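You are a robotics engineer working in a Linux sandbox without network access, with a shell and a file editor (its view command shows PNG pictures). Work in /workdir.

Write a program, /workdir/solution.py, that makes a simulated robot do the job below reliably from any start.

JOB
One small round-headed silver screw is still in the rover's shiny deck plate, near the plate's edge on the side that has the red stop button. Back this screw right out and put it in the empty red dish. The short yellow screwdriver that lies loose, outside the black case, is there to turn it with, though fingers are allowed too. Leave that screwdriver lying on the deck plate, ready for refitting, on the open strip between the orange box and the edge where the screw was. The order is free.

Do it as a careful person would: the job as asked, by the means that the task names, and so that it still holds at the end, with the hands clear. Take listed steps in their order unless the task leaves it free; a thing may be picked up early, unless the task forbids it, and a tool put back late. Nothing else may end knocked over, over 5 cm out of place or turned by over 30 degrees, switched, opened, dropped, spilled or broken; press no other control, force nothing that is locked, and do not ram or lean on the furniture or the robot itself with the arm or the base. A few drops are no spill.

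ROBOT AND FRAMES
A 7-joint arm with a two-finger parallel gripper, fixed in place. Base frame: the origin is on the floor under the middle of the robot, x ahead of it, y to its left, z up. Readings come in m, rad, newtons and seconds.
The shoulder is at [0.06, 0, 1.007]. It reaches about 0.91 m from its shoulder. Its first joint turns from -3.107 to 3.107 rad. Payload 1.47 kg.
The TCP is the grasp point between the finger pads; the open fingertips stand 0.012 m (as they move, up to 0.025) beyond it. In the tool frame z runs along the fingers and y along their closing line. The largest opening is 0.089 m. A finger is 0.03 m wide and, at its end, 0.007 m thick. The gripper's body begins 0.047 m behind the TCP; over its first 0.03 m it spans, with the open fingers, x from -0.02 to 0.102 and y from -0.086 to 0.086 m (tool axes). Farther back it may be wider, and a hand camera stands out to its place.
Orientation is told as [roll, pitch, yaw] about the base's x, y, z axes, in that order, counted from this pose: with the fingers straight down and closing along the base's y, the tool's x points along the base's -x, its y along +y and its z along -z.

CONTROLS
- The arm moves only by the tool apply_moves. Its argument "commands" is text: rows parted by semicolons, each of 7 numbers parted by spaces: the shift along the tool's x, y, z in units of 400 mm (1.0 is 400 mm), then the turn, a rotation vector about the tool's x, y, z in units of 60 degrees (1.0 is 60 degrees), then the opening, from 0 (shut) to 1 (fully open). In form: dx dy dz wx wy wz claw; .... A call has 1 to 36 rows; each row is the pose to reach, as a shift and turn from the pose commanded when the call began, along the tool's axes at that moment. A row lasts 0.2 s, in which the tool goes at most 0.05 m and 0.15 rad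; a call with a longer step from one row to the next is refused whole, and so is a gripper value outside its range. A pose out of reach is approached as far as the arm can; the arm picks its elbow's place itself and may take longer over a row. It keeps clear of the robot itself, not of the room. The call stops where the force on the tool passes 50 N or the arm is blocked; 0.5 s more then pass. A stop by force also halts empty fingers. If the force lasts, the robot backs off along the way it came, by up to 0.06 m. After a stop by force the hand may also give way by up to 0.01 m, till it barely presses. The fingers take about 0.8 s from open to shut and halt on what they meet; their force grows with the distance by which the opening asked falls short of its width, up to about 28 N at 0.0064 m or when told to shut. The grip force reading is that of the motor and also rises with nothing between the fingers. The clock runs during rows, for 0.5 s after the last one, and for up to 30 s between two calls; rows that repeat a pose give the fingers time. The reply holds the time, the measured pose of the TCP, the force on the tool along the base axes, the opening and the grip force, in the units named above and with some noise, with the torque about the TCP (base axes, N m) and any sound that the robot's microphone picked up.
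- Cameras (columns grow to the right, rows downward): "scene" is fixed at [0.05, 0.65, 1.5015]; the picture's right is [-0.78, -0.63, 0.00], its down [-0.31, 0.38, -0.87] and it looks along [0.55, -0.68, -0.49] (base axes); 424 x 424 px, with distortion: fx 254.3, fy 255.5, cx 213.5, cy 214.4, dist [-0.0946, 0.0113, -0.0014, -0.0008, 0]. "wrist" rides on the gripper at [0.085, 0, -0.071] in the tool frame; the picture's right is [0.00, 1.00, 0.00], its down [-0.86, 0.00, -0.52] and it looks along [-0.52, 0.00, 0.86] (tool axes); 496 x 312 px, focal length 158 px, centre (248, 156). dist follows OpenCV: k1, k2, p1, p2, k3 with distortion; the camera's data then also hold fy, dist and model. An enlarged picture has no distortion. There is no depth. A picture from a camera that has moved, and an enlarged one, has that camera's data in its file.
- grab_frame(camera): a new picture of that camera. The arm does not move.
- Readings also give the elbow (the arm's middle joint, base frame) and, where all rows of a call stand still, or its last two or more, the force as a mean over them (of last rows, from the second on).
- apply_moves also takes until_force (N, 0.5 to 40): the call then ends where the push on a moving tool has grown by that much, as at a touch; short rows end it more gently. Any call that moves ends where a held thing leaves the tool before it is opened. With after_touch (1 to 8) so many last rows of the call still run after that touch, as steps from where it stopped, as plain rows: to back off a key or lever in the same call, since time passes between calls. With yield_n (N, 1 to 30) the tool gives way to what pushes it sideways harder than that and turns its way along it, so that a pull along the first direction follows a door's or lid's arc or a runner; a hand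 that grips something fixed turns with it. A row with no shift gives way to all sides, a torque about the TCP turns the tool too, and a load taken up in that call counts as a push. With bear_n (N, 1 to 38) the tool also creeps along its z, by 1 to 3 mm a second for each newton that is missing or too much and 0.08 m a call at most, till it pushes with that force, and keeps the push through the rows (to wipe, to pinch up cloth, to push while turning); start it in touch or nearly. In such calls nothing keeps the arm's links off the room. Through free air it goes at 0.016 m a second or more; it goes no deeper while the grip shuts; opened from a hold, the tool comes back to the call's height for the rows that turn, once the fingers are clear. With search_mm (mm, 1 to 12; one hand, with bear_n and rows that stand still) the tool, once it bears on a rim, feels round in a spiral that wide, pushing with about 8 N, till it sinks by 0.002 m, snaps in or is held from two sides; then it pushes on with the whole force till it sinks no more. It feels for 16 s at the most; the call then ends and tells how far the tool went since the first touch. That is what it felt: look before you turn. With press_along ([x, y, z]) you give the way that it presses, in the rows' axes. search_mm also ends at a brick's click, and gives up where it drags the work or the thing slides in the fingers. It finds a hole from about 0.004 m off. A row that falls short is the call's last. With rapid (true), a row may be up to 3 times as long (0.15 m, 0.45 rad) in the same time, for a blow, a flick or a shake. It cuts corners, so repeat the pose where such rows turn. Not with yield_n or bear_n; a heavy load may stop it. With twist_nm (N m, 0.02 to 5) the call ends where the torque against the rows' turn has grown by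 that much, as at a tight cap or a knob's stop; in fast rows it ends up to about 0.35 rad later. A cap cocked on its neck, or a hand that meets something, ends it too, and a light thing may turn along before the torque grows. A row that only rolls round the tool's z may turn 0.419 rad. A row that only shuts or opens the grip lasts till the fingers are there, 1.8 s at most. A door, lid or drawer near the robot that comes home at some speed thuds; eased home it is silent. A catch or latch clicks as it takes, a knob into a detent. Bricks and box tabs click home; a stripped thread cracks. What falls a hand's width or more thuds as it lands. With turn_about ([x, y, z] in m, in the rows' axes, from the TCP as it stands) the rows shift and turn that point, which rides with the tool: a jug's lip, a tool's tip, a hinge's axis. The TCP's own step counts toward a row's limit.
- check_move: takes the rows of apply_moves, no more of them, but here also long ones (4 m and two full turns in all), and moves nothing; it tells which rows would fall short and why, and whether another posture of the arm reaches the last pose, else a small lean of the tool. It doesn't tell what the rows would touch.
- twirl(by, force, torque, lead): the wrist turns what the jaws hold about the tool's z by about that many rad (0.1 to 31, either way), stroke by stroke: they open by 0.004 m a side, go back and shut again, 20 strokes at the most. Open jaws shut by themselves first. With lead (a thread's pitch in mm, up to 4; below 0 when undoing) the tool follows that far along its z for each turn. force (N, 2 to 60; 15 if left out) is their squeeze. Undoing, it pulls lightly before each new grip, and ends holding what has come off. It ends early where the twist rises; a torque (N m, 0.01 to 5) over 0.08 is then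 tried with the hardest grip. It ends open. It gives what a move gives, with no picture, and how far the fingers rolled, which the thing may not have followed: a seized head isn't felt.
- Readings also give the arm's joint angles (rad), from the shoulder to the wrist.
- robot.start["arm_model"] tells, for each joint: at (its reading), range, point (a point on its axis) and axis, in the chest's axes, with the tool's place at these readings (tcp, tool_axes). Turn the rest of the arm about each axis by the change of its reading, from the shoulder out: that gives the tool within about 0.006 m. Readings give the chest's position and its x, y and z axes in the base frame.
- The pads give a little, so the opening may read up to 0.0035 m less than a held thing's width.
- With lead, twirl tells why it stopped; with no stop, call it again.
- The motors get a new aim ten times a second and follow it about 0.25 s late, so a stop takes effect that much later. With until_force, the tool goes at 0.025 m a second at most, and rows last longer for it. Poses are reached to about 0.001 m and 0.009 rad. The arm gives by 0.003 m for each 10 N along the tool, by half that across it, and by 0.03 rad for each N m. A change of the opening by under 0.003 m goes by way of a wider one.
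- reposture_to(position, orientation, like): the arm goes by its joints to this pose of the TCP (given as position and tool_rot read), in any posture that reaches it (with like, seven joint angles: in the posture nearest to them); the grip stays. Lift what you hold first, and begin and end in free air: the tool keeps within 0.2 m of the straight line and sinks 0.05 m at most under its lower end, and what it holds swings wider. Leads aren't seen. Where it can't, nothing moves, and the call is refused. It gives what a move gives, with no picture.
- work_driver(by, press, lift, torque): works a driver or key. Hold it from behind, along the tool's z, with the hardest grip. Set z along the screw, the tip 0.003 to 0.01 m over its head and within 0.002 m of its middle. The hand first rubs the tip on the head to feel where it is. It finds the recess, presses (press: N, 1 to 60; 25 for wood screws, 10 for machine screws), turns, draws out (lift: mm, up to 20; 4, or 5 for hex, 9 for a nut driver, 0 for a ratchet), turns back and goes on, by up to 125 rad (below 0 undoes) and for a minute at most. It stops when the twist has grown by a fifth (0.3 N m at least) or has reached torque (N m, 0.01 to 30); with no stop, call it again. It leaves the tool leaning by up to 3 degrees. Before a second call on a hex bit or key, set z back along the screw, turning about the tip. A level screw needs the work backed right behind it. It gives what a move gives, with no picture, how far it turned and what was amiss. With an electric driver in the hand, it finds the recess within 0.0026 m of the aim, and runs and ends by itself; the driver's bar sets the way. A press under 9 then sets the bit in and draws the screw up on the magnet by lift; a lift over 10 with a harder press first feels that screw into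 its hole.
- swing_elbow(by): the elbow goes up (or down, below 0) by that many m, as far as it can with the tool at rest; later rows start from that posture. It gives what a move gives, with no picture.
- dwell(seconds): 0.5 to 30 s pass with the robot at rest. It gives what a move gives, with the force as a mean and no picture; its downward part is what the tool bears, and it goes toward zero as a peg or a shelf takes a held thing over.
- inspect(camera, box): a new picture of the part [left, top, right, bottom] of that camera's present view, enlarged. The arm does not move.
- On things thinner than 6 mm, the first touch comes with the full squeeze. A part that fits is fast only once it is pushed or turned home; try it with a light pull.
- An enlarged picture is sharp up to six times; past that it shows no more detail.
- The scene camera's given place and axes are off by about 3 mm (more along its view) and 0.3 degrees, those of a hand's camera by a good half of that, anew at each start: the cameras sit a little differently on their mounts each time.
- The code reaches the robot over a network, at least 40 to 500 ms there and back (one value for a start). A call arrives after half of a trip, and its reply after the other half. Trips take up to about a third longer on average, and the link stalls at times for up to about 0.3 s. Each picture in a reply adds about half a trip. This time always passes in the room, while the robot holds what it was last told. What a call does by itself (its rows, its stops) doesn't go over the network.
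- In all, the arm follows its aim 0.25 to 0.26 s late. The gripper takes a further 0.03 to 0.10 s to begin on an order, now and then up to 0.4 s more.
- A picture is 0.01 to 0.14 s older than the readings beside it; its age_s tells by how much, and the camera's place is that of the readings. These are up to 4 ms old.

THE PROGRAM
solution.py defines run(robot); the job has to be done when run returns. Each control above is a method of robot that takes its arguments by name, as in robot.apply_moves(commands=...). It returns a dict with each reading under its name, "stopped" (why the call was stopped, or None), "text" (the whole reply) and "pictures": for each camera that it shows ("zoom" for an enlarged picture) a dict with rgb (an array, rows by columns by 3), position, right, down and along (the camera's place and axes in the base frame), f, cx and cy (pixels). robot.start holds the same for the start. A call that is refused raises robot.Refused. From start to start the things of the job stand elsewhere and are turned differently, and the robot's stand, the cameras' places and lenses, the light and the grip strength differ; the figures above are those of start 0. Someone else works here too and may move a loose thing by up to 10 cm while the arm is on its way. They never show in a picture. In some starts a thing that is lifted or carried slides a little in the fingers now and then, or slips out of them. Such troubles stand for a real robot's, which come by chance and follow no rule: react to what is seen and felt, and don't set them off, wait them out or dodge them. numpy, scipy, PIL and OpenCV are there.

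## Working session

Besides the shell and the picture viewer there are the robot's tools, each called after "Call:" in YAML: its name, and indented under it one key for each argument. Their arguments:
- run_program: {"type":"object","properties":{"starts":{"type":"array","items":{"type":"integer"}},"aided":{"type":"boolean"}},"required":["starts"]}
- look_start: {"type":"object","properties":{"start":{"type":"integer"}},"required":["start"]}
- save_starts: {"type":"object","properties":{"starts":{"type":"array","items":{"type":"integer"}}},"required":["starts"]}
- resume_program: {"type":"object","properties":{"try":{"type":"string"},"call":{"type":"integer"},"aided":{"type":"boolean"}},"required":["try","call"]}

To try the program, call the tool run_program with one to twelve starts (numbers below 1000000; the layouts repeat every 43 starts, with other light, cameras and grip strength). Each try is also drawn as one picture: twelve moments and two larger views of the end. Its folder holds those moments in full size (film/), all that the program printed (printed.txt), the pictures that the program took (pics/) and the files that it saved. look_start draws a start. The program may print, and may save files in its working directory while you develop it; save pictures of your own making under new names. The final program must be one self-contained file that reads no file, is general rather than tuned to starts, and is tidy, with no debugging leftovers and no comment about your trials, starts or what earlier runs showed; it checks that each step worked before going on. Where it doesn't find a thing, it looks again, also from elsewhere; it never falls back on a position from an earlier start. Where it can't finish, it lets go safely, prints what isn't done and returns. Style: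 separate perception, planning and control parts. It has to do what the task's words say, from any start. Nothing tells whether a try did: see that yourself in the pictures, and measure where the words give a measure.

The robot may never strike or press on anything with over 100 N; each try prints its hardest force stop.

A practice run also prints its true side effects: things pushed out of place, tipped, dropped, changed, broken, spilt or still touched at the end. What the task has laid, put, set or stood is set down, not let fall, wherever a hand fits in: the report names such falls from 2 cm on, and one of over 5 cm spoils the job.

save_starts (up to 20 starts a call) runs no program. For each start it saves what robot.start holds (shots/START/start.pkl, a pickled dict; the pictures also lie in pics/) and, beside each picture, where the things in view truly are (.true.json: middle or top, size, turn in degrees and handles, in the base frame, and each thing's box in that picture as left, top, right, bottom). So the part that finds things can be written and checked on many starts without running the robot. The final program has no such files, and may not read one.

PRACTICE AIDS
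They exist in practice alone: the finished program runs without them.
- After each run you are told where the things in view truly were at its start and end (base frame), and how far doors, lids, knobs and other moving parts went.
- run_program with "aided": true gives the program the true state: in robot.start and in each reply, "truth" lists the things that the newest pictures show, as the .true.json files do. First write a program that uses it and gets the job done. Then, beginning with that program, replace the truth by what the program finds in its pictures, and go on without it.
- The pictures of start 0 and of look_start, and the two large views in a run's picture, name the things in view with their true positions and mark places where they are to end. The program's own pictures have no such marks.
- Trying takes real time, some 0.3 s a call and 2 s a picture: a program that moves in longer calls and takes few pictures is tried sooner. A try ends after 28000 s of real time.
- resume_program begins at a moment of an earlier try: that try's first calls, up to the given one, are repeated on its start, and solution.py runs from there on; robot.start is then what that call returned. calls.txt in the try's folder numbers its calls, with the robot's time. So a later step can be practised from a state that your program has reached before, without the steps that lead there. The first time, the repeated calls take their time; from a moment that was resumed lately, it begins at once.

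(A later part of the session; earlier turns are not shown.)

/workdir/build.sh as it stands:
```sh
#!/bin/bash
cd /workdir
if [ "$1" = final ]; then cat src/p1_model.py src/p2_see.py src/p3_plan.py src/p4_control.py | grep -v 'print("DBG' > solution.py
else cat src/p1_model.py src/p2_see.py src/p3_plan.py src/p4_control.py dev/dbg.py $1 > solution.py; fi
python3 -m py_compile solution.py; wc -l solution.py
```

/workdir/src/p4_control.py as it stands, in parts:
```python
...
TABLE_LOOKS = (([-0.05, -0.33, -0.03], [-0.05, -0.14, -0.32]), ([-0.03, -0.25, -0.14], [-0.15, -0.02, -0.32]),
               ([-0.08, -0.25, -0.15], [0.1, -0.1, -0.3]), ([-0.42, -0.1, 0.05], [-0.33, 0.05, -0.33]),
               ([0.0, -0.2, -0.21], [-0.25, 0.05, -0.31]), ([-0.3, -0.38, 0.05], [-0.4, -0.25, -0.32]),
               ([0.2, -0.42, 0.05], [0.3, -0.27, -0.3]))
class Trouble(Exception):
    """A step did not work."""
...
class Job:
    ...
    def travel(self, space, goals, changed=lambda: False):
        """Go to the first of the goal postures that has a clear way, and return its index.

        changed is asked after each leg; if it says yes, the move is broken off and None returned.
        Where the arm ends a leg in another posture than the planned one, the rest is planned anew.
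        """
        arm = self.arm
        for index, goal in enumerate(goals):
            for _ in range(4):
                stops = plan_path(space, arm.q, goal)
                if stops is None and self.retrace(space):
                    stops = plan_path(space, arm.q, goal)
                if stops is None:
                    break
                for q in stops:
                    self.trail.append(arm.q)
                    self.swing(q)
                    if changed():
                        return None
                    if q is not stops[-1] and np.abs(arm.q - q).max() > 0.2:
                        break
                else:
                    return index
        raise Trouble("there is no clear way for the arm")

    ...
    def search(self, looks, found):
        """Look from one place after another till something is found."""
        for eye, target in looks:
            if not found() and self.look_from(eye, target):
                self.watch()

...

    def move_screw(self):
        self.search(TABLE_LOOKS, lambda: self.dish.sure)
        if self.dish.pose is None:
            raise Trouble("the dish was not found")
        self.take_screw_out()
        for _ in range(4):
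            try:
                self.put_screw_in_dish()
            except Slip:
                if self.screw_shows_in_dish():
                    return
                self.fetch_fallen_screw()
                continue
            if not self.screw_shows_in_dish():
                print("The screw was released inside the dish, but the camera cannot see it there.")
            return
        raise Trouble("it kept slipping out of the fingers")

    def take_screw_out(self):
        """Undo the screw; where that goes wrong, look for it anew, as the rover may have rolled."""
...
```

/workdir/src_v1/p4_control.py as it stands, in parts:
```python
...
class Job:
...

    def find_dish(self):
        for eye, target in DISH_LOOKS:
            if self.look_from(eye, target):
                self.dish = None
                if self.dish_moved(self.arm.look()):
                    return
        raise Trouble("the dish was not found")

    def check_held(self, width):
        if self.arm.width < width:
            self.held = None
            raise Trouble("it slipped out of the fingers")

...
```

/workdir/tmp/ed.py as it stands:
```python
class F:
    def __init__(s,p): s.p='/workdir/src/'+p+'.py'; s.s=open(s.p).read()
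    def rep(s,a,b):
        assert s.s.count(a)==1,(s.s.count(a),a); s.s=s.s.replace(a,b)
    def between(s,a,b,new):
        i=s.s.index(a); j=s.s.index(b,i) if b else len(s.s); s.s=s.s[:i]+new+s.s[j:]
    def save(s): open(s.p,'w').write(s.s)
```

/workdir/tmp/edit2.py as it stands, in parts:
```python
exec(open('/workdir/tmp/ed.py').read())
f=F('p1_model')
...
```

View /workdir/runs/026_start57/film.png

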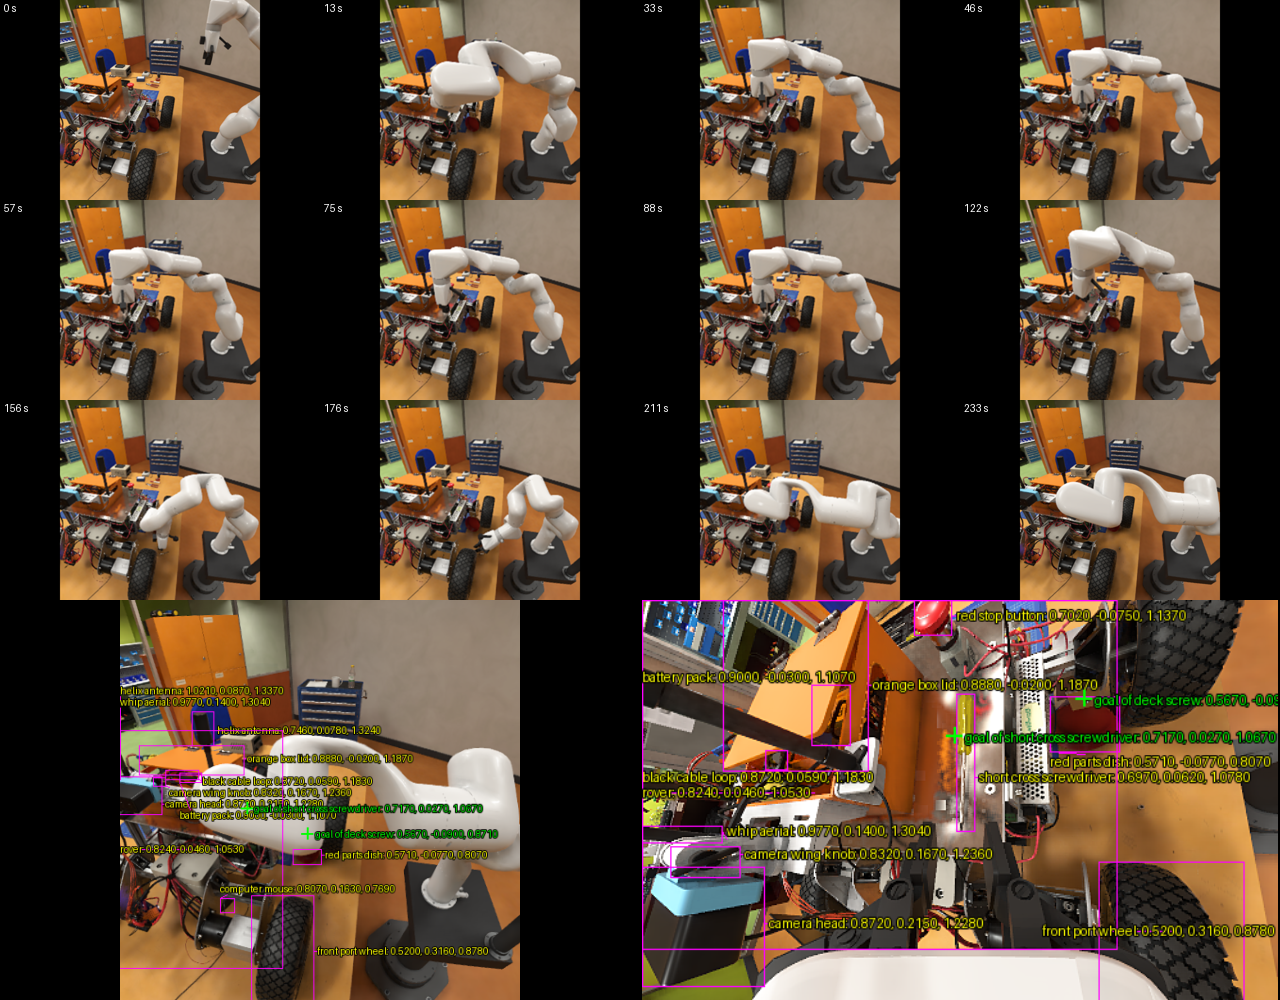

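```bash
cd /workdir && cat > tmp/e.py <<'E'
exec(open('/workdir/tmp/ed.py').read())
f=F('p4_control')
f.rep("""    def move_screw(self):
        self.search(TABLE_LOOKS, lambda: self.dish.sure)
        if self.dish.pose is None:
            raise Trouble("the dish was not found")
        self.take_screw_out()
""",'''    def find_dish(self):
        """The dish's pose; while there is doubt about it, it is looked at from more places."""
        self.search(TABLE_LOOKS, lambda: self.dish.sure)
        if self.dish.pose is None:
            raise Trouble("the dish was not found")
        self.dish.sure = True
        return self.dish.pose

    def move_screw(self):
        self.find_dish()
        self.take_screw_out()
''')
f.rep("""        arm = self.arm
        self.search(TABLE_LOOKS, lambda: self.dish.pose is not None)
        planned = self.dish.pose
        if planned is None:
            raise Trouble("the dish was not found")
""","""        arm, planned = self.arm, self.find_dish()
""")
f.save()
E
python3 tmp/e.py; ./build.sh
```

```text
1951 solution.py
```

Call:
run_program:
  starts: [57,100,45,54]
  aided: true

```text
start 57: the program ran to its end; ended at 256 s after 137 calls; force stops 0; side effects: none; picture: runs/027_start57/film.png
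truly, at the start (base frame, m): red parts dish middle [0.572, -0.077, 0.807], turned -154.0 degrees; short cross screwdriver middle [0.491, 0.148, 0.76], turned -152.0 degrees; rover deck top [0.717, 0.027, 1.068], turned -90.0 degrees
truly, at the end (base frame, m): deck screw middle [0.576, -0.058, 0.759], turned -159.0 degrees; red parts dish middle [0.569, -0.077, 0.807], turned -149.0 degrees; short cross screwdriver middle [0.698, 0.061, 1.078], turned 90.0 degrees; rover deck top [0.717, 0.027, 1.067], turned -90.0 degrees; camera wing knob middle [0.832, 0.167, 1.236], turned to -0.0 degrees (shut -90.0, open 0.0); helix antenna middle [0.746, 0.078, 1.324], turned -90.0 degrees; camera head middle [0.872, 0.215, 1.228], turned to -0.0 degrees (shut 0.0, open 50.0); red stop button middle [0.702, -0.075, 1.137], slid to 0.0 (shut 0.0, open 0.006); black cable loop middle [0.872, 0.059, 1.183], slid to -0.0 (shut 0.0, open 0.018); rover middle [0.824, 0.046, 1.053], turned -90.0 degrees; orange box lid middle [0.888, -0.02, 1.187], turned to 5.8 degrees (shut 6.0, open 118.0); battery pack middle [0.9, -0.03, 1.107], turned -90.0 degrees; front port wheel middle [0.52, 0.316, 0.878], turned to 0.2 degrees (shut 0.0, open 360.0); whip aerial middle [0.977, 0.14, 1.304], turned -90.0 degrees; helix antenna middle [1.021, 0.087, 1.337], turned -90.0 degrees; computer mouse middle [0.807, 0.163, 0.769], turned -106.0 degrees
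truly, parts that move: red stop button slides from 0 (shut) to 6 (open) mm: 0 at the start, 0 to 0 on the way, 0 at the end; black cable loop slides from 0 (shut) to 18 (open) mm: -0 at the start, -0 to -0 on the way, -0 at the end; orange box lid turns from 6 (shut) to 118 (open) degrees: 5.8 at the start, 5.8 to 5.8 on the way, 5.8 at the end; camera wing knob turns from -90 (shut) to 0 (open) degrees: -0 at the start, -0 to -0 on the way, -0 at the end; camera head turns from 0 (shut) to 50 (open) degrees: -0 at the start, -0 to -0 on the way, -0 at the end; battery isolator knob turns from 0 (shut) to 90 (open) degrees: 90 at the start, 90 to 90 on the way, 90 at the end; rear port wheel turns from 0 (shut) to 360 (open) degrees: -3.4 at the start, -3.4 to -3.4 on the way, -3.4 at the end; front port wheel turns from 0 (shut) to 360 (open) degrees: 0.3 at the start, 0.2 to 0.3 on the way, 0.2 at the end
trouble: it was moved

start 100: the program ran to its end; ended at 206 s after 121 calls; force stops 0; side effects: none; picture: runs/027_start100/film.png
truly, at the start (base frame, m): red parts dish middle [0.572, -0.077, 0.807], turned -154.0 degrees; short cross screwdriver middle [0.491, 0.148, 0.76], turned -152.0 degrees; rover deck top [0.717, 0.027, 1.068], turned -90.0 degrees
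truly, at the end (base frame, m): deck screw middle [0.581, -0.06, 0.76], turned -172.0 degrees; red parts dish middle [0.571, -0.077, 0.807], turned -152.0 degrees; short cross screwdriver middle [0.697, 0.06, 1.078], turned 89.0 degrees; rover deck top [0.717, 0.027, 1.067], turned -90.0 degrees; helix antenna middle [0.746, 0.078, 1.324], turned -90.0 degrees; red stop button middle [0.702, -0.075, 1.137], slid to 0.0 (shut 0.0, open 0.006); camera wing knob middle [0.832, 0.167, 1.236], turned to -0.0 degrees (shut -90.0, open 0.0); black cable loop middle [0.872, 0.059, 1.183], slid to -0.0 (shut 0.0, open 0.018); camera head middle [0.872, 0.215, 1.228], turned to -0.0 degrees (shut 0.0, open 50.0); orange box lid middle [0.888, -0.02, 1.187], turned to 5.8 degrees (shut 6.0, open 118.0); battery pack middle [0.9, -0.03, 1.107], turned -90.0 degrees; rover middle [0.824, 0.046, 1.053], turned -90.0 degrees; whip aerial middle [0.977, 0.14, 1.304], turned -90.0 degrees; helix antenna middle [1.021, 0.087, 1.337], turned -90.0 degrees; front port wheel middle [0.52, 0.316, 0.878], turned to 0.2 degrees (shut 0.0, open 360.0)
truly, parts that move: red stop button slides from 0 (shut) to 6 (open) mm: 0 at the start, 0 to 0 on the way, 0 at the end; orange box lid turns from 6 (shut) to 118 (open) degrees: 5.8 at the start, 5.8 to 5.8 on the way, 5.8 at the end; black cable loop slides from 0 (shut) to 18 (open) mm: -0 at the start, -0 to -0 on the way, -0 at the end; camera wing knob turns from -90 (shut) to 0 (open) degrees: -0 at the start, -0 to -0 on the way, -0 at the end; camera head turns from 0 (shut) to 50 (open) degrees: -0 at the start, -0 to -0 on the way, -0 at the end; rear port wheel turns from 0 (shut) to 360 (open) degrees: -3.4 at the start, -3.4 to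 -3.4 on the way, -3.4 at the end; battery isolator knob turns from 0 (shut) to 90 (open) degrees: 90 at the start, 90 to 90 on the way, 90 at the end; front port wheel turns from 0 (shut) to 360 (open) degrees: 0.3 at the start, 0.2 to 0.3 on the way, 0.2 at the end

start 45: the program ran to its end; ended at 306 s after 180 calls; force stops 0; side effects: none; picture: runs/027_start45/film.png
truly, at the start (base frame, m): red parts dish middle [0.63, 0.217, 0.77], turned -42.0 degrees; short cross screwdriver middle [0.296, 0.096, 0.76], turned -68.0 degrees; rover deck top [0.617, 0.031, 1.068], turned -90.0 degrees; helix antenna middle [0.646, 0.082, 1.324], turned -90.0 degrees
truly, at the end (base frame, m): deck screw middle [0.625, 0.209, 0.761], turned 165.0 degrees; red parts dish middle [0.644, 0.224, 0.769], turned -42.0 degrees; short cross screwdriver middle [0.588, 0.062, 1.078], turned 89.0 degrees; rover deck top [0.617, 0.032, 1.068], turned -90.0 degrees; helix antenna middle [0.646, 0.083, 1.324], turned -90.0 degrees; red stop button middle [0.602, -0.071, 1.138], slid to 0.0 (shut 0.0, open 0.006); camera wing knob middle [0.732, 0.172, 1.236], turned to -0.0 degrees (shut -90.0, open 0.0); black cable loop middle [0.772, 0.064, 1.184], slid to -0.0 (shut 0.0, open 0.018); orange box lid middle [0.788, -0.016, 1.187], turned to 5.8 degrees (shut 6.0, open 118.0); camera head middle [0.772, 0.219, 1.228], turned to -0.0 degrees (shut 0.0, open 50.0); battery pack middle [0.8, -0.026, 1.107], turned -90.0 degrees; rover middle [0.724, 0.051, 1.053], turned -90.0 degrees; whip aerial middle [0.877, 0.144, 1.304], turned -90.0 degrees; helix antenna middle [0.921, 0.092, 1.337], turned -90.0 degrees; rear port wheel middle [0.369,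 -0.146, 0.878], turned to -4.4 degrees (shut 0.0, open 360.0); front port wheel middle [0.42, 0.321, 0.878], turned to 2.7 degrees (shut 0.0, open 360.0)
truly, parts that move: red stop button slides from 0 (shut) to 6 (open) mm: 0 at the start, 0 to 0 on the way, 0 at the end; orange box lid turns from 6 (shut) to 118 (open) degrees: 5.8 at the start, 5.8 to 5.8 on the way, 5.8 at the end; camera head turns from 0 (shut) to 50 (open) degrees: -0 at the start, -0 to -0 on the way, -0 at the end; rear port wheel turns from 0 (shut) to 360 (open) degrees: -4.6 at the start, -4.6 to -4.4 on the way, -4.4 at the end; battery isolator knob turns from 0 (shut) to 90 (open) degrees: 90 at the start, 90 to 90 on the way, 90 at the end; front port wheel turns from 0 (shut) to 360 (open) degrees: 2.4 at the start, 2.4 to 2.7 on the way, 2.7 at the end; camera wing knob turns from -90 (shut) to 0 (open) degrees: -0 at the start, -0 to -0 on the way, -0 at the end; black cable loop slides from 0 (shut) to 18 (open) mm: -0 at the start, -0 to -0 on the way, -0 at the end

start 54: the program ran to its end; ended at 289 s after 159 calls; force stops 0; side effects: none; picture: runs/027_start54/film.png
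truly, at the start (base frame, m): red parts dish middle [0.758, 0.38, 0.769], turned -48.0 degrees; short cross screwdriver middle [0.478, 0.165, 0.76], turned 9.0 degrees; rover deck top [0.666, 0.031, 1.068], turned -90.0 degrees
truly, at the end (base frame, m): deck screw middle [0.744, 0.422, 0.761], turned 121.0 degrees; red parts dish middle [0.759, 0.38, 0.769], turned -49.0 degrees; short cross screwdriver middle [0.645, 0.064, 1.078], turned 88.0 degrees; rover deck top [0.666, 0.032, 1.067], turned -90.0 degrees; red stop button middle [0.651, -0.07, 1.138], slid to 0.0 (shut 0.0, open 0.006); helix antenna middle [0.695, 0.083, 1.324], turned -90.0 degrees; orange box lid middle [0.837, -0.015, 1.187], turned to 5.8 degrees (shut 6.0, open 118.0); camera wing knob middle [0.781, 0.172, 1.236], turned to -0.0 degrees (shut -90.0, open 0.0); battery pack middle [0.85, -0.025, 1.107], turned -90.0 degrees; rover middle [0.773, 0.051, 1.053], turned -90.0 degrees; battery isolator knob middle [0.808, -0.165, 1.027], turned to 90.0 degrees (shut 0.0, open 90.0); camera head middle [0.822, 0.22, 1.228], turned to -0.0 degrees (shut 0.0, open 50.0); rear port wheel middle [0.418, -0.146, 0.878], turned to -4.3 degrees (shut 0.0, open 360.0); whip aerial middle [0.926, 0.145, 1.304], turned -90.0 degrees; helix antenna middle [0.97, 0.092, 1.337], turned -90.0 degrees
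truly, parts that move: red stop button slides from 0 (shut) to 6 (open) mm: 0 at the start, 0 to 0 on the way, 0 at the end; orange box lid turns from 6 (shut) to 118 (open) degrees: 5.8 at the start, 5.8 to 5.8 on the way, 5.8 at the end; battery isolator knob turns from 0 (shut) to 90 (open) degrees: 90 at the start, 90 to 90 on the way, 90 at the end; camera head turns from 0 (shut) to 50 (open) degrees: -0 at the start, -0 to -0 on the way, -0 at the end; rear port wheel turns from 0 (shut) to 360 (open) degrees: -4.6 at the start, -4.6 to -4.3 on the way, -4.3 at the end; front port wheel turns from 0 (shut) to 360 (open) degrees: 2.7 at the start, 2.7 to 3.1 on the way, 3.1 at the end; mouse scroll wheel turns from 0 (shut) to 360 (open) degrees: 0 at the start, 0 to 0 on the way, 0 at the end; pendant reverse key slides from 0 (shut) to 2 (open) mm: -0 at the start, -0 to -0 on the way, -0 at the end
trouble: it slipped out of the fingers
trouble: it slipped out of the fingers
```

```bash
cd /workdir && cat build.sh && wc -l src/*.py && ./build.sh final && wc solution.py && grep -n "DBG\|dbg" solution.py | head
```

```text
#!/bin/bash
cd /workdir
if [ "$1" = final ]; then cat src/p1_model.py src/p2_see.py src/p3_plan.py src/p4_control.py | grep -v 'print("DBG' > solution.py
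else cat src/p1_model.py src/p2_see.py src/p3_plan.py src/p4_control.py dev/dbg.py $1 > solution.py; fi
python3 -m py_compile solution.py; wc -l solution.py
  218 src/p1_model.py
  463 src/p2_see.py
  603 src/p3_plan.py
  606 src/p4_control.py
 1890 total
1882 solution.py
 1882 10644 90407 solution.py
```

```bash
cd /workdir && cat src/p1_model.py src/p3_plan.py
```

```text
"""Back the screw out of the rover's deck, put it in the red dish, lay the screwdriver on the deck.

The file has four parts: models (shapes of the things and of the arm), perception (pictures to
poses), planning (poses to postures and paths) and control (the moves and the checks of the job).
"""
from dataclasses import dataclass

import cv2
import numpy as np
from scipy.optimize import minimize
from scipy.spatial.transform import Rotation

# ======================================================================================
# Models
# ======================================================================================

EX, EY, EZ = np.eye(3)
FINGERS_DOWN = np.diag([-1.0, 1.0, -1.0])
TABLE_Z = 0.75


def unit(v):
    v = np.asarray(v, float)
    return v / np.maximum(np.linalg.norm(v, axis=-1, keepdims=True), 1e-12)


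def turn(axis, angle):
    return Rotation.from_rotvec(unit(axis) * angle).as_matrix()


def axes_from(z, x_hint):
    """Right-handed axes (columns) with this z, and x as near to the hint as it can be."""
    z = unit(z)
    x = unit(x_hint - np.dot(x_hint, z) * z)
    return np.stack([x, np.cross(z, x), z], axis=1)


def ring(radius, z, count=24):
    a = np.linspace(0, 2 * np.pi, count, endpoint=False)
    return np.stack([radius * np.cos(a), radius * np.sin(a), np.full(count, z)], axis=1)


@dataclass
class Pose:
    p: np.ndarray
    R: np.ndarray

    def out(self, points):
        """Points of this frame, told in the outer frame."""
        return np.asarray(points, float) @ self.R.T + self.p

    def into(self, points):
        """Points of the outer frame, told in this frame."""
        return (np.asarray(points, float) - self.p) @ self.R

    def shifted(self, by):
        return Pose(self.p + by, self.R)

    def carrying(self, inner):
        """A pose of this frame, told in the outer frame."""
        return Pose(self.out(inner.p), self.R @ inner.R)

    def relative(self, other):
        """A pose of the outer frame, told in this frame."""
        return Pose(self.into(other.p), self.R.T @ other.R)

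    def distance(self, other, lever=0.06):
        """How far apart two poses are, with a turn counted at the end of a lever."""
        return np.linalg.norm(self.p - other.p) + lever * Rotation.from_matrix(self.R.T @ other.R).magnitude()


TABLE = Pose(TABLE_Z * EZ, np.eye(3))


# The rover's frame lies on the deck, in the middle of the open strip: x runs along the strip
# toward the stop button, y from the deck's edge toward the orange box, z is the deck's normal.
DECK_HEIGHT = 0.318
DECK_TILT = axes_from([0.07, -0.04, 1.0], EX)
STRIP_HALF = np.array([0.065, 0.05])
OPEN_DECK = np.array([[-0.150, -0.070], [0.080, 0.055]])  # from x, y to x, y
SCREW_TOP = np.array([-0.0728, -0.0503, 0.013])
SCREW_LENGTH, SCREW_HEAD, SCREW_PITCH = 0.022, 0.009, 0.0008
BUTTON, BUTTON_RADIUS = np.array([0.0967, -0.0116, 0.0795]), 0.022
WHEELS = np.array([[-0.2756, -0.2064, -0.2016], [0.190, -0.2574, -0.167],
                   [-0.2756, 0.52, -0.23], [0.190, 0.57, -0.20]])
WHEEL_RADIUS, WHEEL_HALF_WIDTH = 0.128, 0.045
ROVER_BOXES = np.array([  # x from, x to, y from, y to, z from, z to
    [-0.150, 0.200, -0.064, 0.400, -0.145, 0.000],   # deck and chassis
    [-0.105, 0.140, 0.052, 0.330, 0.000, 0.125],     # orange box
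    [-0.095, -0.037, 0.018, 0.060, 0.088, 0.106],    # antenna bracket
    [-0.110, -0.070, 0.025, 0.060, 0.050, 0.090],    # antenna cable
    [0.058, 0.135, -0.080, 0.012, 0.000, 0.040],     # foot and wires of the stop button
    [-0.125, 0.125, -0.113, -0.060, -0.143, -0.036],  # power supply
    [-0.135, -0.085, -0.070, -0.050, -0.177, -0.100],  # plate under the chassis
    [0.165, 0.245, -0.085, 0.000, -0.260, -0.100],   # sensor under the tail
    [0.095, 0.130, -0.185, -0.125, -0.185, -0.130],  # bracket of the rear leg
    [0.130, 0.310, -0.120, 0.400, -0.150, 0.020],    # wiring at the tail
    [-0.260, -0.100, 0.095, 0.220, 0.000, 0.200],    # camera head
    [-0.300, -0.140, 0.000, 0.330, -0.170, -0.010],  # front suspension
    [-0.300, -0.235, -0.150, -0.020, -0.238, -0.170],  # front motor
    [-0.175, -0.050, 0.035, 0.120, -0.340, -0.290],  # computer mouse on the table
])
ROVER_RODS = np.array([  # one end, other end, radius
    [-0.0686, 0.039, 0.10, -0.0686, 0.039, 0.28, 0.013],   # antenna
    [-0.1285, 0.269, 0.05, -0.1285, 0.269, 0.35, 0.025],   # far antenna
    [0.0967, -0.0116, 0.02, 0.0967, -0.0116, 0.062, 0.025],  # stop button
    [-0.0728, -0.0503, -0.01, -0.0728, -0.0503, 0.0, 0.006],  # boss of the screw
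])
ROVER_LEGS = np.array([  # x, z of the upper end; x, z of the lower end; y from, y to; radius
    [-0.200, -0.120, -0.275, -0.195, -0.160, 0.020, 0.052],
    [0.150, -0.095, 0.195, -0.165, -0.210, -0.060, 0.052],
])

# The dish's frame lies in the middle of its foot, z toward its opening.
DISH_RIM, DISH_FOOT, DISH_HEIGHT, DISH_FLOOR = 0.063, 0.050, 0.035, 0.004
DISH_HULL = np.r_[ring(DISH_RIM, DISH_HEIGHT, 32), ring(DISH_FOOT, 0, 32)]

# The screwdriver's frame lies in the middle of its handle, x toward its tip.
HANDLE_LENGTH, HANDLE_RADIUS, SHAFT_LENGTH, SHAFT_RADIUS = 0.075, 0.010, 0.090, 0.0025
HANDLE_HULL = np.r_[ring(0.006, -0.0375, 8), ring(0.010, -0.033, 12), ring(0.010, 0.012, 12),
                    ring(0.008, 0.0375, 8)][:, ::-1]

# The arm as spheres: link (1 to 7), joint whose point they are told from, offset, radius.
# The offsets hold with all joints at zero.
ARM_SPHERES = np.array([
    [1, 0, 0.0, 0.0, 0.0, 0.058],
    [2, 0, 0.0, 0.09, 0.0, 0.053], [2, 0, 0.0, 0.075, 0.07, 0.045],
    [2, 0, 0.0, 0.03, 0.11, 0.05], [2, 0, 0.0, 0.0, 0.17, 0.05],
    [3, 2, 0.0, 0.0, -0.07, 0.05], [3, 2, 0.03, 0.0, -0.03, 0.048], [3, 2, 0.0525, 0.0, 0.0, 0.05],
    [4, 3, 0.0, -0.08, 0.0, 0.048], [4, 3, -0.04, -0.07, 0.05, 0.043],
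    [4, 3, -0.0775, -0.02, 0.09, 0.048], [4, 3, -0.0775, 0.0, 0.14, 0.046],
    [5, 4, 0.0, 0.0, -0.16, 0.048], [5, 4, 0.0, -0.04, -0.1, 0.038],
    [5, 4, 0.0, -0.055, -0.05, 0.035], [5, 4, 0.0, -0.055, 0.0, 0.04],
    [6, 4, 0.0, 0.027, 0.0, 0.047], [6, 4, 0.0, -0.04, 0.0, 0.045], [6, 4, -0.04, 0.015, 0.0, 0.045],
    [6, 4, -0.076, 0.0, -0.003, 0.045], [6, 4, -0.076, 0.0, 0.045, 0.04],
    [6, 4, -0.035, 0.01, 0.025, 0.04],
])
STAND_RODS = np.array([  # the robot's column, camera post and camera head, in the base frame
    [0.06, 0.0, 0.70, 0.06, 0.0, 0.98, 0.058],
    [-0.10, 0.164, 0.70, -0.10, 0.164, 1.47, 0.03],
    [-0.063, 0.182, 1.547, -0.063, 0.182, 1.548, 0.09],
])
FINGER_REACH, SHUT_REACH, FULL_OPENING = 0.025, 0.024, 0.089
EYE = Pose(np.array([0.085, 0.0, -0.071]),
           np.stack([EY, unit([-0.8556, 0, -0.5177]), unit([-0.5177, 0, 0.8556])], axis=1))


def hand_spheres(width):
    """The hand at this opening as spheres (x, y, z, radius) in the tool frame."""
    half = width / 2
    paired = [[x, half + 0.004, 0.0205, 0.0045] for x in (-0.0105, 0.0, 0.0105)]
    paired += [[x, half + 0.005, 0.008, 0.007] for x in (-0.009, 0.009)]
    paired += [[x, half + 0.007, -0.008, 0.009] for x in (-0.008, 0.008)]
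    paired += [[0.0, half + 0.013, -0.024, 0.016], [0.0, 0.036 + 0.72 * half, -0.042, 0.019],
               [0.0, 0.030, -0.066, 0.025], [0.0, 0.022, -0.10, 0.034], [0.0, 0.014, -0.135, 0.04]]
    paired = np.array(paired)
    single = [[0.0, 0.0, -0.064, 0.026], [0.0, 0.0, -0.165, 0.043], [0.0, -0.048, -0.165, 0.014],
              [-0.042, 0.0, -0.10, 0.026], [0.088, 0.0, -0.083, 0.021], [0.058, 0.0, -0.107, 0.014]]
    return np.concatenate([paired, paired * [1, -1, 1, 1], single])


def rover_pose(x, y, yaw):
    """The pose of a rover that stands on the table."""
    return Pose(np.array([x, y, TABLE_Z + DECK_HEIGHT]), turn(EZ, yaw) @ DECK_TILT)


def resting_dish(numbers):
    """The pose of a dish that rests on the table: x and y of its middle, then its tilt if any."""
    R = Rotation.from_rotvec([*numbers[2:], 0]).as_matrix() if len(numbers) > 2 else np.eye(3)
    return Pose(np.r_[numbers[:2] - R[:2, 2] * DISH_HEIGHT / 2, TABLE_Z - (DISH_HULL @ R[2]).min()], R)


def driver_spheres(driver):
    """The screwdriver at this pose as spheres (x, y, z, radius)."""
    handle = np.linspace(-1, 1, 5) * (HANDLE_LENGTH / 2 - HANDLE_RADIUS)
    shaft = HANDLE_LENGTH / 2 + np.linspace(0.15, 1, 6) * (SHAFT_LENGTH - 0.003)
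    radii = np.r_[np.full(5, HANDLE_RADIUS), np.full(6, 0.004)]
    return np.c_[driver.out(np.outer(np.r_[handle, shaft], EX)), radii]


def rod_distance(points, rods):
    """Distance from each point to the nearest of the rods."""
    along = rods[:, 3:6] - rods[:, :3]
    rel = points[:, None] - rods[:, :3]
    t = np.clip((rel * along).sum(-1) / (along * along).sum(-1), 0, 1)
    return (np.linalg.norm(rel - t[..., None] * along, axis=-1) - rods[:, 6]).min(1)


def slab_distance(*excess):
    """Signed distance to a solid, from how far a point lies beyond each pair of its faces."""
    outside = np.sqrt(sum(np.maximum(e, 0) ** 2 for e in excess))
    return outside + np.minimum(np.maximum.reduce(excess), 0)


def rover_distance(points):
    """Signed distance to the rover of points in its frame."""
    x, y, z = points.T[:, :, None]
    b = ROVER_BOXES.T
    boxes = slab_distance(np.maximum(b[0] - x, x - b[1]), np.maximum(b[2] - y, y - b[3]),
                          np.maximum(b[4] - z, z - b[5]))
    w, shoulder = WHEELS.T, 0.02
    wheels = slab_distance(np.hypot(x - w[0], z - w[2]) - WHEEL_RADIUS + shoulder,
                           np.abs(y - w[1]) - WHEEL_HALF_WIDTH + shoulder) - shoulder
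    g = ROVER_LEGS.T
    dx, dz = g[2] - g[0], g[3] - g[1]
    t = np.clip(((x - g[0]) * dx + (z - g[1]) * dz) / (dx * dx + dz * dz), 0, 1)
    legs = slab_distance(np.hypot(x - g[0] - t * dx, z - g[1] - t * dz) - g[6],
                         np.maximum(g[4] - y, y - g[5]))
    return np.minimum.reduce([boxes.min(1), wheels.min(1), legs.min(1),
                              rod_distance(points, ROVER_RODS)])


def dish_distance(points):
    """Distance to the wall and floor of the dish of points in its frame."""
    section = np.stack([np.hypot(points[:, 0], points[:, 1]), 0 * points[:, 0], points[:, 2]], axis=1)
    return rod_distance(section, np.array([
        [0.0, 0, 0.002, DISH_FOOT - 0.002, 0, 0.002, 0.002],
        [DISH_FOOT - 0.002, 0, 0.002, DISH_RIM - 0.002, 0, DISH_HEIGHT - 0.002, 0.002]]))


# ======================================================================================
# Planning
# ======================================================================================

STRAIGHT_ELBOW = 0.4
ON_HAND = np.array([6])
OPEN_AIR = np.array([-0.05, -0.32, 0.12])  # in the rover's frame: over the gap between the wheels


class Kinematics:
    """The arm's chain, for many postures at once."""

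    def __init__(self, start):
        model = start["arm_model"]
        chest = Pose(np.array(start["chest position"]), np.array(start["chest axes"]).T)
        self.limits = np.array(model["range"])
        self.limits[3, 0] = STRAIGHT_ELBOW
        self.points = chest.out(model["point"])
        self.axes = unit(np.array(model["axis"]) @ chest.R.T)
        R, t = self.links(-np.array([model["at"]]))
        tool_axes = Rotation.from_matrix(chest.R @ np.array(model["tool_axes"]).T).as_matrix()
        self.home = Pose(R[0, 6] @ chest.out(model["tcp"]) + t[0, 6], R[0, 6] @ tool_axes)
        self.points = np.einsum("jab,jb->ja", R[0], self.points) + t[0]
        self.axes = np.einsum("jab,jb->ja", R[0], self.axes)

    def links(self, q):
        """How each link is turned and shifted in the postures q."""
        R, t = np.empty((len(q), 7, 3, 3)), np.empty((len(q), 7, 3))
        last_R, last_t = np.eye(3)[None], np.zeros((1, 3))
        for j, (point, axis) in enumerate(zip(self.points, self.axes)):
            K = np.cross(np.eye(3), axis)
            step = np.eye(3) + np.sin(q[:, j, None, None]) * K + (1 - np.cos(q[:, j, None, None])) * (K @ K)
            last_t = last_t + (last_R @ (point - step @ point)[..., None])[..., 0]
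            last_R = last_R @ step
            R[:, j], t[:, j] = last_R, last_t
        return R, t

    def tool(self, q):
        R, t = self.links(np.asarray(q, float)[None])
        return Pose(R[0, 6] @ self.home.p + t[0, 6], R[0, 6] @ self.home.R)

    def carry(self, q, points, link):
        """Where points that ride on the given links are in the postures q, and their Jacobians."""
        R, t = self.links(q)
        at = (R[:, link] @ points[..., None])[..., 0] + t[:, link]
        pivots = (R @ self.points[..., None])[..., 0] + t
        axes = (R @ self.axes[..., None])[..., 0]

        def jacobian(posture, point):
            moved = np.arange(7) <= link[point][..., None]
            lever = at[posture, point][..., None, :] - pivots[posture]
            return np.cross(axes[posture], lever) * moved[..., None]

        return at, jacobian


class Space:
    """The room as the arm meets it, with the hand at one opening and with what it holds."""

    def __init__(self, kin, rover, width, dish=None, loose=None, held=None, floor=TABLE_Z):
        self.kin, self.rover, self.dish, self.loose, self.floor = kin, rover, dish, loose, floor
        self.load_middle = None if held is None else held[:, :3].mean(0)
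        hand = hand_spheres(width) if held is None else np.r_[hand_spheres(width), held]
        told_from = kin.points[ARM_SPHERES[:, 1].astype(int)]
        self.centres = np.r_[told_from + ARM_SPHERES[:, 2:5], kin.home.out(hand[:, :3])]
        self.radii = np.r_[ARM_SPHERES[:, 5], hand[:, 3]]
        self.link = np.r_[ARM_SPHERES[:, 0].astype(int) - 1, np.full(len(hand), 6)]
        self.bulky = bulky = self.radii > 0.012
        apart = (self.link[None] - self.link[:, None] >= 3) & (self.link[None] >= 4) & bulky & bulky[:, None]
        camera = len(ARM_SPHERES) + np.argmax(hand_spheres(width)[:, 0])
        apart[self.link == 4, camera] = True
        self.pairs = np.array(np.nonzero(apart))

    def room(self, points, sphere):
        """Free room round the given spheres when they are at these points.

        The table and the loose things are known more exactly than the rover, so the room
        toward them counts double.
        """
        radius = self.radii[sphere]
        exact = [points[:, 2] - self.floor]
        if self.dish is not None:
            exact.append(dish_distance(self.dish.into(points)))
        if self.loose is not None:
            exact.append((np.linalg.norm(points[:, None] - self.loose[:, :3], axis=-1) - self.loose[:, 3]).min(1))
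        rough = [rover_distance(self.rover.into(points)), rod_distance(points, STAND_RODS[1:]),
                 np.where(self.link[sphere] >= 3, rod_distance(points, STAND_RODS[:1]), 1.0)]
        return np.minimum(2 * (np.minimum.reduce(exact) - radius), np.minimum.reduce(rough) - radius)

    def gaps(self, at):
        """Free room round each sphere, and between the spheres that could meet each other."""
        room = self.room(at.reshape(-1, 3), np.tile(np.arange(at.shape[1]), len(at))).reshape(len(at), -1)
< truncated lines 313-523 >
...ops.append(path[ahead])
        here = ahead
    return stops


def back_out(space, q, tries=24):
    """Postures that lead step by step from q out into the open.

    The hand is drawn back along its own axis and then up, in many ways at once; the best is taken.
    """
    kin, rng = space.kin, np.random.default_rng(0)
    handles = np.outer(rng.uniform(-0.16, 0, tries), EZ)[:, None]
    patience, drift = rng.uniform(0, 14, (tries, 1)), rng.normal(0, 0.3, (tries, 3))
    steps = [np.tile(q, (tries, 1))]
    for k in range(30):
        out = space.in_the_open(steps[-1])
        if out.sum() >= tries / 6:
            break
        at, behind = (kin.carry(steps[-1], kin.home.out(handles - back * EZ), ON_HAND)[0][:, 0] for back in (0, 1))
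        onward = unit(space.rover.out(OPEN_AIR) - at) + 0.7 * EZ
        share = np.clip((patience - k) / 4, 0, 1)
        stride = np.clip(space.clearance(steps[-1]), 0.02, 0.04)[:, None]
        targets = at + stride * unit(share * (behind - at) + (1 - share) * onward + drift)
        drawn = improve(space, Aims(handles, targets[:, None], np.eye(3)[None]), steps[-1], np.arange(tries),
                        steps[-1], 0.06, np.minimum(stride + 0.008, 0.045), 6)[0]
        steps.append(np.where(out[:, None], steps[-1], drawn))
    if len(steps) == 1:
        return steps[0][:1]
    ways, wanted = np.swapaxes(steps, 0, 1), np.minimum(free_room(space, q[None]), 0.02)
    costs = [(wanted - free_room(space, densely(way, 0.03))).max() + 0.001 * np.abs(np.diff(way, axis=0)).sum()
             for way in ways]
    return ways[np.argmin(costs + 0.02 * ~out - 0.3 * np.minimum(space.clearance(steps[-1]), 0.035))]


def connect(space, a, b, rounds=500):
    """A rough way from a to b, where two random trees grown from them meet; None if they do not."""
    rng, needed = np.random.default_rng(0), min(0.022, space.clearance([a, b]).min() - 0.004)

    def grow(tree, toward):
        nearest = tree[np.argmin(np.linalg.norm([branch[-1] - toward for branch in tree], axis=1))]
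        way = densely([nearest[-1], toward], 0.04)[:50]
        free = np.cumprod(space.clearance(way) > needed).sum()
        tree += [nearest + [q] for q in way[:free][:0:-8]]
        return nearest + [way[max(free - 1, 0)]]

    trees = [[[a]], [[b]]]
    for k in range(rounds):
        anywhere = space.within_limits(a + rng.uniform(0, 1) * (b - a) + rng.normal(0, 0.7, 7))
        first = grow(trees[k % 2], anywhere)
        second = grow(trees[1 - k % 2], first[-1])
        if np.allclose(first[-1], second[-1]):
            return np.array(first + second[-2::-1])[::-1 if k % 2 else 1]
    return None


def plan_path(space, now, goal):
    """Postures to go through from now to the goal, or None if no clear way is found."""
    straight, span = np.array([now, goal]), np.abs(goal - now).max()
    ends = free_room(space, straight)
    needed = np.minimum(ends - 0.004, np.clip(ends.min() - 0.004, 0.005, 0.012))

    def candidates():
        if span < 0.7:
            yield relax_path(space, straight, 12)
        out, back = back_out(space, now), back_out(space, goal)[::-1]
        middle = relax_path(space, np.array([out[-1], back[0]]), 30)
        if space.clearance(densely(middle)).min() < 0.02:
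            rough = connect(space, out[-1], back[0])
            middle = middle if rough is None else rough
        pieced = np.r_[out[:-1], middle, back[1:]]
        yield relax_path(space, pieced, 48)
        yield densely(pieced, 0.2)

    if span < longest_leg(ends) and (free_room(space, densely(straight)) >= np.minimum(ends - 0.002, 0.028)).all():
        return [goal]
    clear = (path for path in candidates() if (free_room(space, densely(path)) >= needed).all())
    return next((shorten(space, path) for path in clear), None)


def posture_near(space, tool, q):
    """The posture for this pose of the tool that is nearest to q and keeps room round the arm."""
    return adjust(space, Aims.poses(tool), q, space.arm_margins(), 0.01)


def reaches(space, q, tool):
    at = space.kin.tool(q)
    return np.linalg.norm(at.p - tool.p) < 0.002 and np.abs(at.R - tool.R).max() < 0.02


def plan_look(space, now, eye, target, offset=0.25):
    """Postures that bring the hand's camera near to eye, with the target in plain sight."""
    sight = unit(EYE.R[:, 2] - offset * EYE.R[:, 1])
    aims = Aims.of([(EYE.p, eye, 0.5), (EYE.p + np.linalg.norm(target - eye) * sight, target, 1.0)])
    found = find_postures(space, aims, now, 0.045, seeds=60, stay=0.008)
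    return [f.q for f in found if space.clearance(f.q) > 0.025][:4]


STROKE, SCREW_GRIP, SCREW_HOVER = 1.2, 0.0185, 0.06
SCREW_IN_HAND = np.array([[0, 0, SCREW_GRIP + z, r] for z, r in ((0.004, 0.0045), (0.012, 0.003), (0.019, 0.003))])


def plan_strokes(space, now, top):
    """Ways to undo the screw in strokes that touch nothing: (posture over it, axes for the grip).

    Both are for the beginning of a stroke. At the end of the arm's reach the hand leans a little.
    """
    up, margin = space.rover.R[:, 2], space.margins(0.025, -1)

    def aims(height, *axes):
        return Aims.of(*[[(height * EZ, top, 8.0), ((height - 0.1) * EZ, top + 0.1 * up, 3.0),
                          (height * EZ + 0.1 * EX, top + 0.1 * R[:, 0], 0.5)] for R in axes])

    sides = [axes_from(-up, space.rover.R @ side) for side in ring(1, 0, 36)]
    crowding = [max(space.hand_crowding(Pose(top + SCREW_GRIP * up, R @ turn(EZ, roll)), margin)
                    for roll in np.linspace(-0.5, 0.5, 9) * STROKE) for R in sides]
    roomy = np.argsort(crowding)[:10]
    sweep = np.outer(np.linspace(0.5, -0.5, 13) * STROKE, np.eye(7)[6])
    found = find_postures(space, aims(0.03, *[sides[k] for k in roomy]), now, space.arm_margins(), seeds=200)
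    ways = []
    for f in sorted(found, key=lambda f: f.cost + 4 * crowding[roomy[f.variant]]):
        spare = space.kin.limits[6, 1] - abs(f.q[6]) - STROKE / 2
        if len(ways) < 4 and spare > 0.3 and space.clearance(f.q + sweep, bulky_only=True).min() > 0.004:
            R = space.kin.tool(f.q + sweep[0]).R
            ways.append((adjust(space, aims(SCREW_HOVER, R), f.q + sweep[0], space.arm_margins(), 0.01), R))
    return ways


GENTLE_FALL, WORST_FALL = 0.018, 0.046


def drop_aims(space, height, firmness):
    """The screw at this height in the dish, on its lower side; the jaws level, so that it comes free."""
    dish, screw = space.dish, space.load_middle
    target = dish.out([*(-0.04 * dish.R[2, :2]), height])
    return Aims.of([(screw, target, np.diag([0.6, 0.6, firmness]) @ dish.R.T),
                    (screw + 0.1 * EY, target, np.diag([0, 0, 0.15])),
                    (screw - 0.1 * EZ, target + 0.1 * EZ, 0.08)])


def screw_fall(space, tool):
    """How far the held screw would fall from this pose; endless unless it lands well inside the dish."""
    falls = np.arange(0, 0.07, 0.001)
    way = space.dish.into(tool.out(space.load_middle) - np.outer(falls, EZ))
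    hit = np.argmax(dish_distance(way) < 0.005)
    x, y, z = way[hit]
    lands = dish_distance(way[hit:hit + 1])[0] < 0.005 and z < 0.024 and np.hypot(x, y) < DISH_FOOT + 0.002
    return falls[hit] if lands else np.inf


def plan_lowering(space, over):
    """From a posture over the dish, the pose that brings the screw lowest into it, and the fall from there."""
    q, best = over, space.kin.tool(over)
    bulky_room = min(0.011, space.clearance(over, bulky_only=True)[0] - 0.001)
    for height in (0.044, 0.036, 0.028, 0.021, 0.017):
        q = adjust(space, drop_aims(space, height, 2.0), q, space.margins(0.026, 0.01), 0.015)
        way = densely([over, q])
        if space.clearance(way).min() < 0.003 or space.clearance(way, bulky_only=True).min() < bulky_room:
            break
        if screw_fall(space, space.kin.tool(q)) <= screw_fall(space, best):
            best = space.kin.tool(q)
    return best, screw_fall(space, best)


def plan_hover(space, now, seeds):
    """Postures over the dish's rim from which the screw can be lowered into it, the best first."""
    hovers = []
    for f in find_postures(space, drop_aims(space, 0.022, 1.0), now, space.margins(0.026, 0.01), seeds, 0.002)[:14]:
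        q = adjust(space, drop_aims(space, 0.052, 1.5), f.q, space.margins(0.028, 0.014), 0.02)
        jaw_tilt = abs(space.kin.tool(q).R[2, 1])
        if jaw_tilt < 0.87 and space.clearance(q) > 0.004 and space.clearance(q, bulky_only=True) > 0.011:
            fall = plan_lowering(space, q)[1]
            if fall < WORST_FALL:
                hovers.append((f.cost + max(fall - GENTLE_FALL, 0) ** 2 + (0.08 * max(jaw_tilt - 0.55, 0)) ** 2, q))
    return [q for _, q in sorted(hovers, key=lambda hover: hover[0])[:6]]


PICK_OPENING, RELEASE_OPENING, APPROACH = 0.036, 0.030, 0.05


def hand_on_driver(driver, along, facing, rake, lean):
    """The tool's pose for a grip across the screwdriver, the fingertips just clear of the ground.

    along: the place on its axis. facing: 1 with the camera toward the tip, -1 toward the butt.
    rake turns the hand about the closing line, lean about the screwdriver's axis.
    """
    R = turn(EX, lean) @ axes_from(-EZ, facing * EX) @ turn(EY, rake)
    corners = np.array([[x, y, 0] for x in (-0.013, 0.013) for y in (-0.022, 0.022)])
    depth = (HANDLE_RADIUS - 0.002 + (corners @ R[2]).min()) / -R[2, 2]
    return Pose(driver.out(along * EX - R[:, 2] * (FINGER_REACH - max(depth, 0.003))), driver.R @ R)


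def is_held_by_handle(held):
    return held.into(FINGER_REACH * EZ)[0] < HANDLE_LENGTH / 2


def laying_poses(rover, held):
    """Poses of the tool that lay the held screwdriver along the strip, each with a cost."""
    options = []
    places = [(x, y, heading) for x, heading in ((0.010, np.pi), (-0.075, 0.0)) for y in (-0.008, -0.016, -0.024)]
    for x, y, heading in places + [(0.010, -0.005, np.pi + 0.35)]:
        lying = Pose(rover.out([x, y, HANDLE_RADIUS]), rover.R @ turn(EZ, heading))
        for lean in np.radians([-24, -16, -8, 0, 8, 16, 24]):
            R = lying.R @ turn(EX, lean) @ held.R.T
            awkward = [0.04 * np.arcsin(R[:, 1] @ rover.R[:, 2]), 0.3 * (y + 0.008), 0.06 * np.sin(heading)]
            options.append((Pose(lying.p - R @ held.p, R), np.dot(awkward, awkward)))
    return options


def ranked_by_room(space, options, margin):
    """Options (pose, cost) with the hand's lack of room added to the cost, the best first."""
    return sorted(((pose, cost + space.hand_crowding(pose, margin)) for pose, cost in options), key=lambda o: o[1])


def plan_approach(space, now, options, in_front):
    """Pairs (posture, pose): from the posture, at in_front(pose), the tool goes straight in to the pose."""
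    pairs = []
    aims = Aims.poses(*[pose for pose, _ in options])
    for f in find_postures(space, aims, now, space.arm_margins(), seeds=40 * len(options)):
        pose, cost = options[f.variant]
        if reaches(space, f.q, pose) and space.clearance(f.q, bulky_only=True) > 0.006:
            pairs.append((f.cost + cost, f.q, pose))
    approaches = []
    for _, q, pose in sorted(pairs, key=lambda pair: pair[0])[:4]:
        before = posture_near(space, in_front(pose), q)
        if space.clearance(densely([before, q]), bulky_only=True).min() > 0.004:
            approaches.append((before, pose))
    return approaches


def backed_off(tool, by=APPROACH):
    return tool.shifted(-by * tool.R[:, 2])


def plan_lift(space, tool):
    """The pose just over this one in which the hand and what it holds have the most room."""
    shifts = np.r_[ring(0, 0.03, 1), ring(0.015, 0.03), ring(0.02, 0.015)]
    return min((tool.shifted(shift) for shift in shifts),
               key=lambda pose: space.hand_crowding(pose, space.margins(0.03, 0.02)))


def plan_laying(space, now, held):
    """Approaches to poses that lay the held screwdriver on the strip."""
    options = ranked_by_room(space, laying_poses(space.rover, held), space.margins(0.022, 0.0))
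    for some in (options[:6], options[6:18]):
        approaches = plan_approach(space, now, some, lambda pose: plan_lift(space, pose))
        if approaches:
            return approaches
    return []


def grip_options(space, driver, along, leans):
    """Grips on the screwdriver at one place, ranked by the hand's room there and on the strip."""
    margin, options = space.margins(0.022, 0.002), []
    for facing in (1, -1):
        for rake in np.radians([0, 15, -15, 30, -30, 42, -42, 55, -55]):
            held = hand_on_driver(driver, along, facing, rake, 0).relative(driver)
            cost = ranked_by_room(space, laying_poses(space.rover, held), margin)[0][1] + (0.015 * rake) ** 2
            options += [(hand_on_driver(driver, along, facing, rake, lean), cost + (0.05 * lean) ** 2)
                        for lean in np.radians(leans)]
    return ranked_by_room(space, options, margin)


def plan_pick(space, now, driver):
    """Approaches to grips on the screwdriver, if possible such that it can also be laid on the strip.

    Where the hand has no room at the handle, it takes the shaft.
    """
    others = []
    for along, leans in ((-0.004, [0, 9, -9, 20, -20]), (0.065, [0, 9, -9]), (0.1, [0, 9, -9])):
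        options = grip_options(space, driver, along, leans)
        for some in (options[:4], options[4:12], options[12:24]):
            approaches = plan_approach(space, now, some, backed_off)
            for k, (q, grip) in enumerate(approaches):
                if plan_laying(space, q, grip.relative(driver)):
                    return approaches[k:]
            others += approaches
    return others


def plan_screw_pick(space, now, place):
    """Approaches to grips on a screw that lies at this place, with the fingertips on the table."""
    options = []
    for side in ring(1, 0, 36):
        for rake in np.radians([0, 12, -12, 25, -25, 36, -36, 46, -46, 54, -54, 60, -60]):
            R = axes_from(-EZ, side) @ turn(EY, rake)
            lower_end = np.array([-0.009 * np.sign(rake), 0, FINGER_REACH])
            options.append((Pose(np.r_[place[:2], TABLE_Z] - R @ lower_end, R), (0.012 * rake) ** 2))
    options = ranked_by_room(space, options, space.margins(0.022, 0.0))
    return plan_approach(space, now, options[:10], backed_off) or plan_approach(space, now, options[10:30], backed_off)


def plan_setting_down(space, now, up):
    """Postures over a free part of the table, with this direction of the tool frame upward."""
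    spots = space.rover.out([[x, y, 0] for x in (-0.07, -0.02, 0.03) for y in (-0.3, -0.24, -0.18)])
    spots[:, 2] = TABLE_Z + 0.07
    aims = Aims.of(*[[(np.zeros(3), spot, 2.0), (0.1 * up, spot + 0.1 * EZ, 2.0)] for spot in spots])
    found = find_postures(space, aims, now, 0.04, seeds=180)
    crowding = [space.hand_crowding(space.kin.tool(f.q).shifted(-0.02 * EZ), space.margins(0.02, 0.02)) for f in found]
    return [found[k].q for k in np.argsort(crowding, kind="stable") if space.clearance(found[k].q) > 0.015][:4]
```

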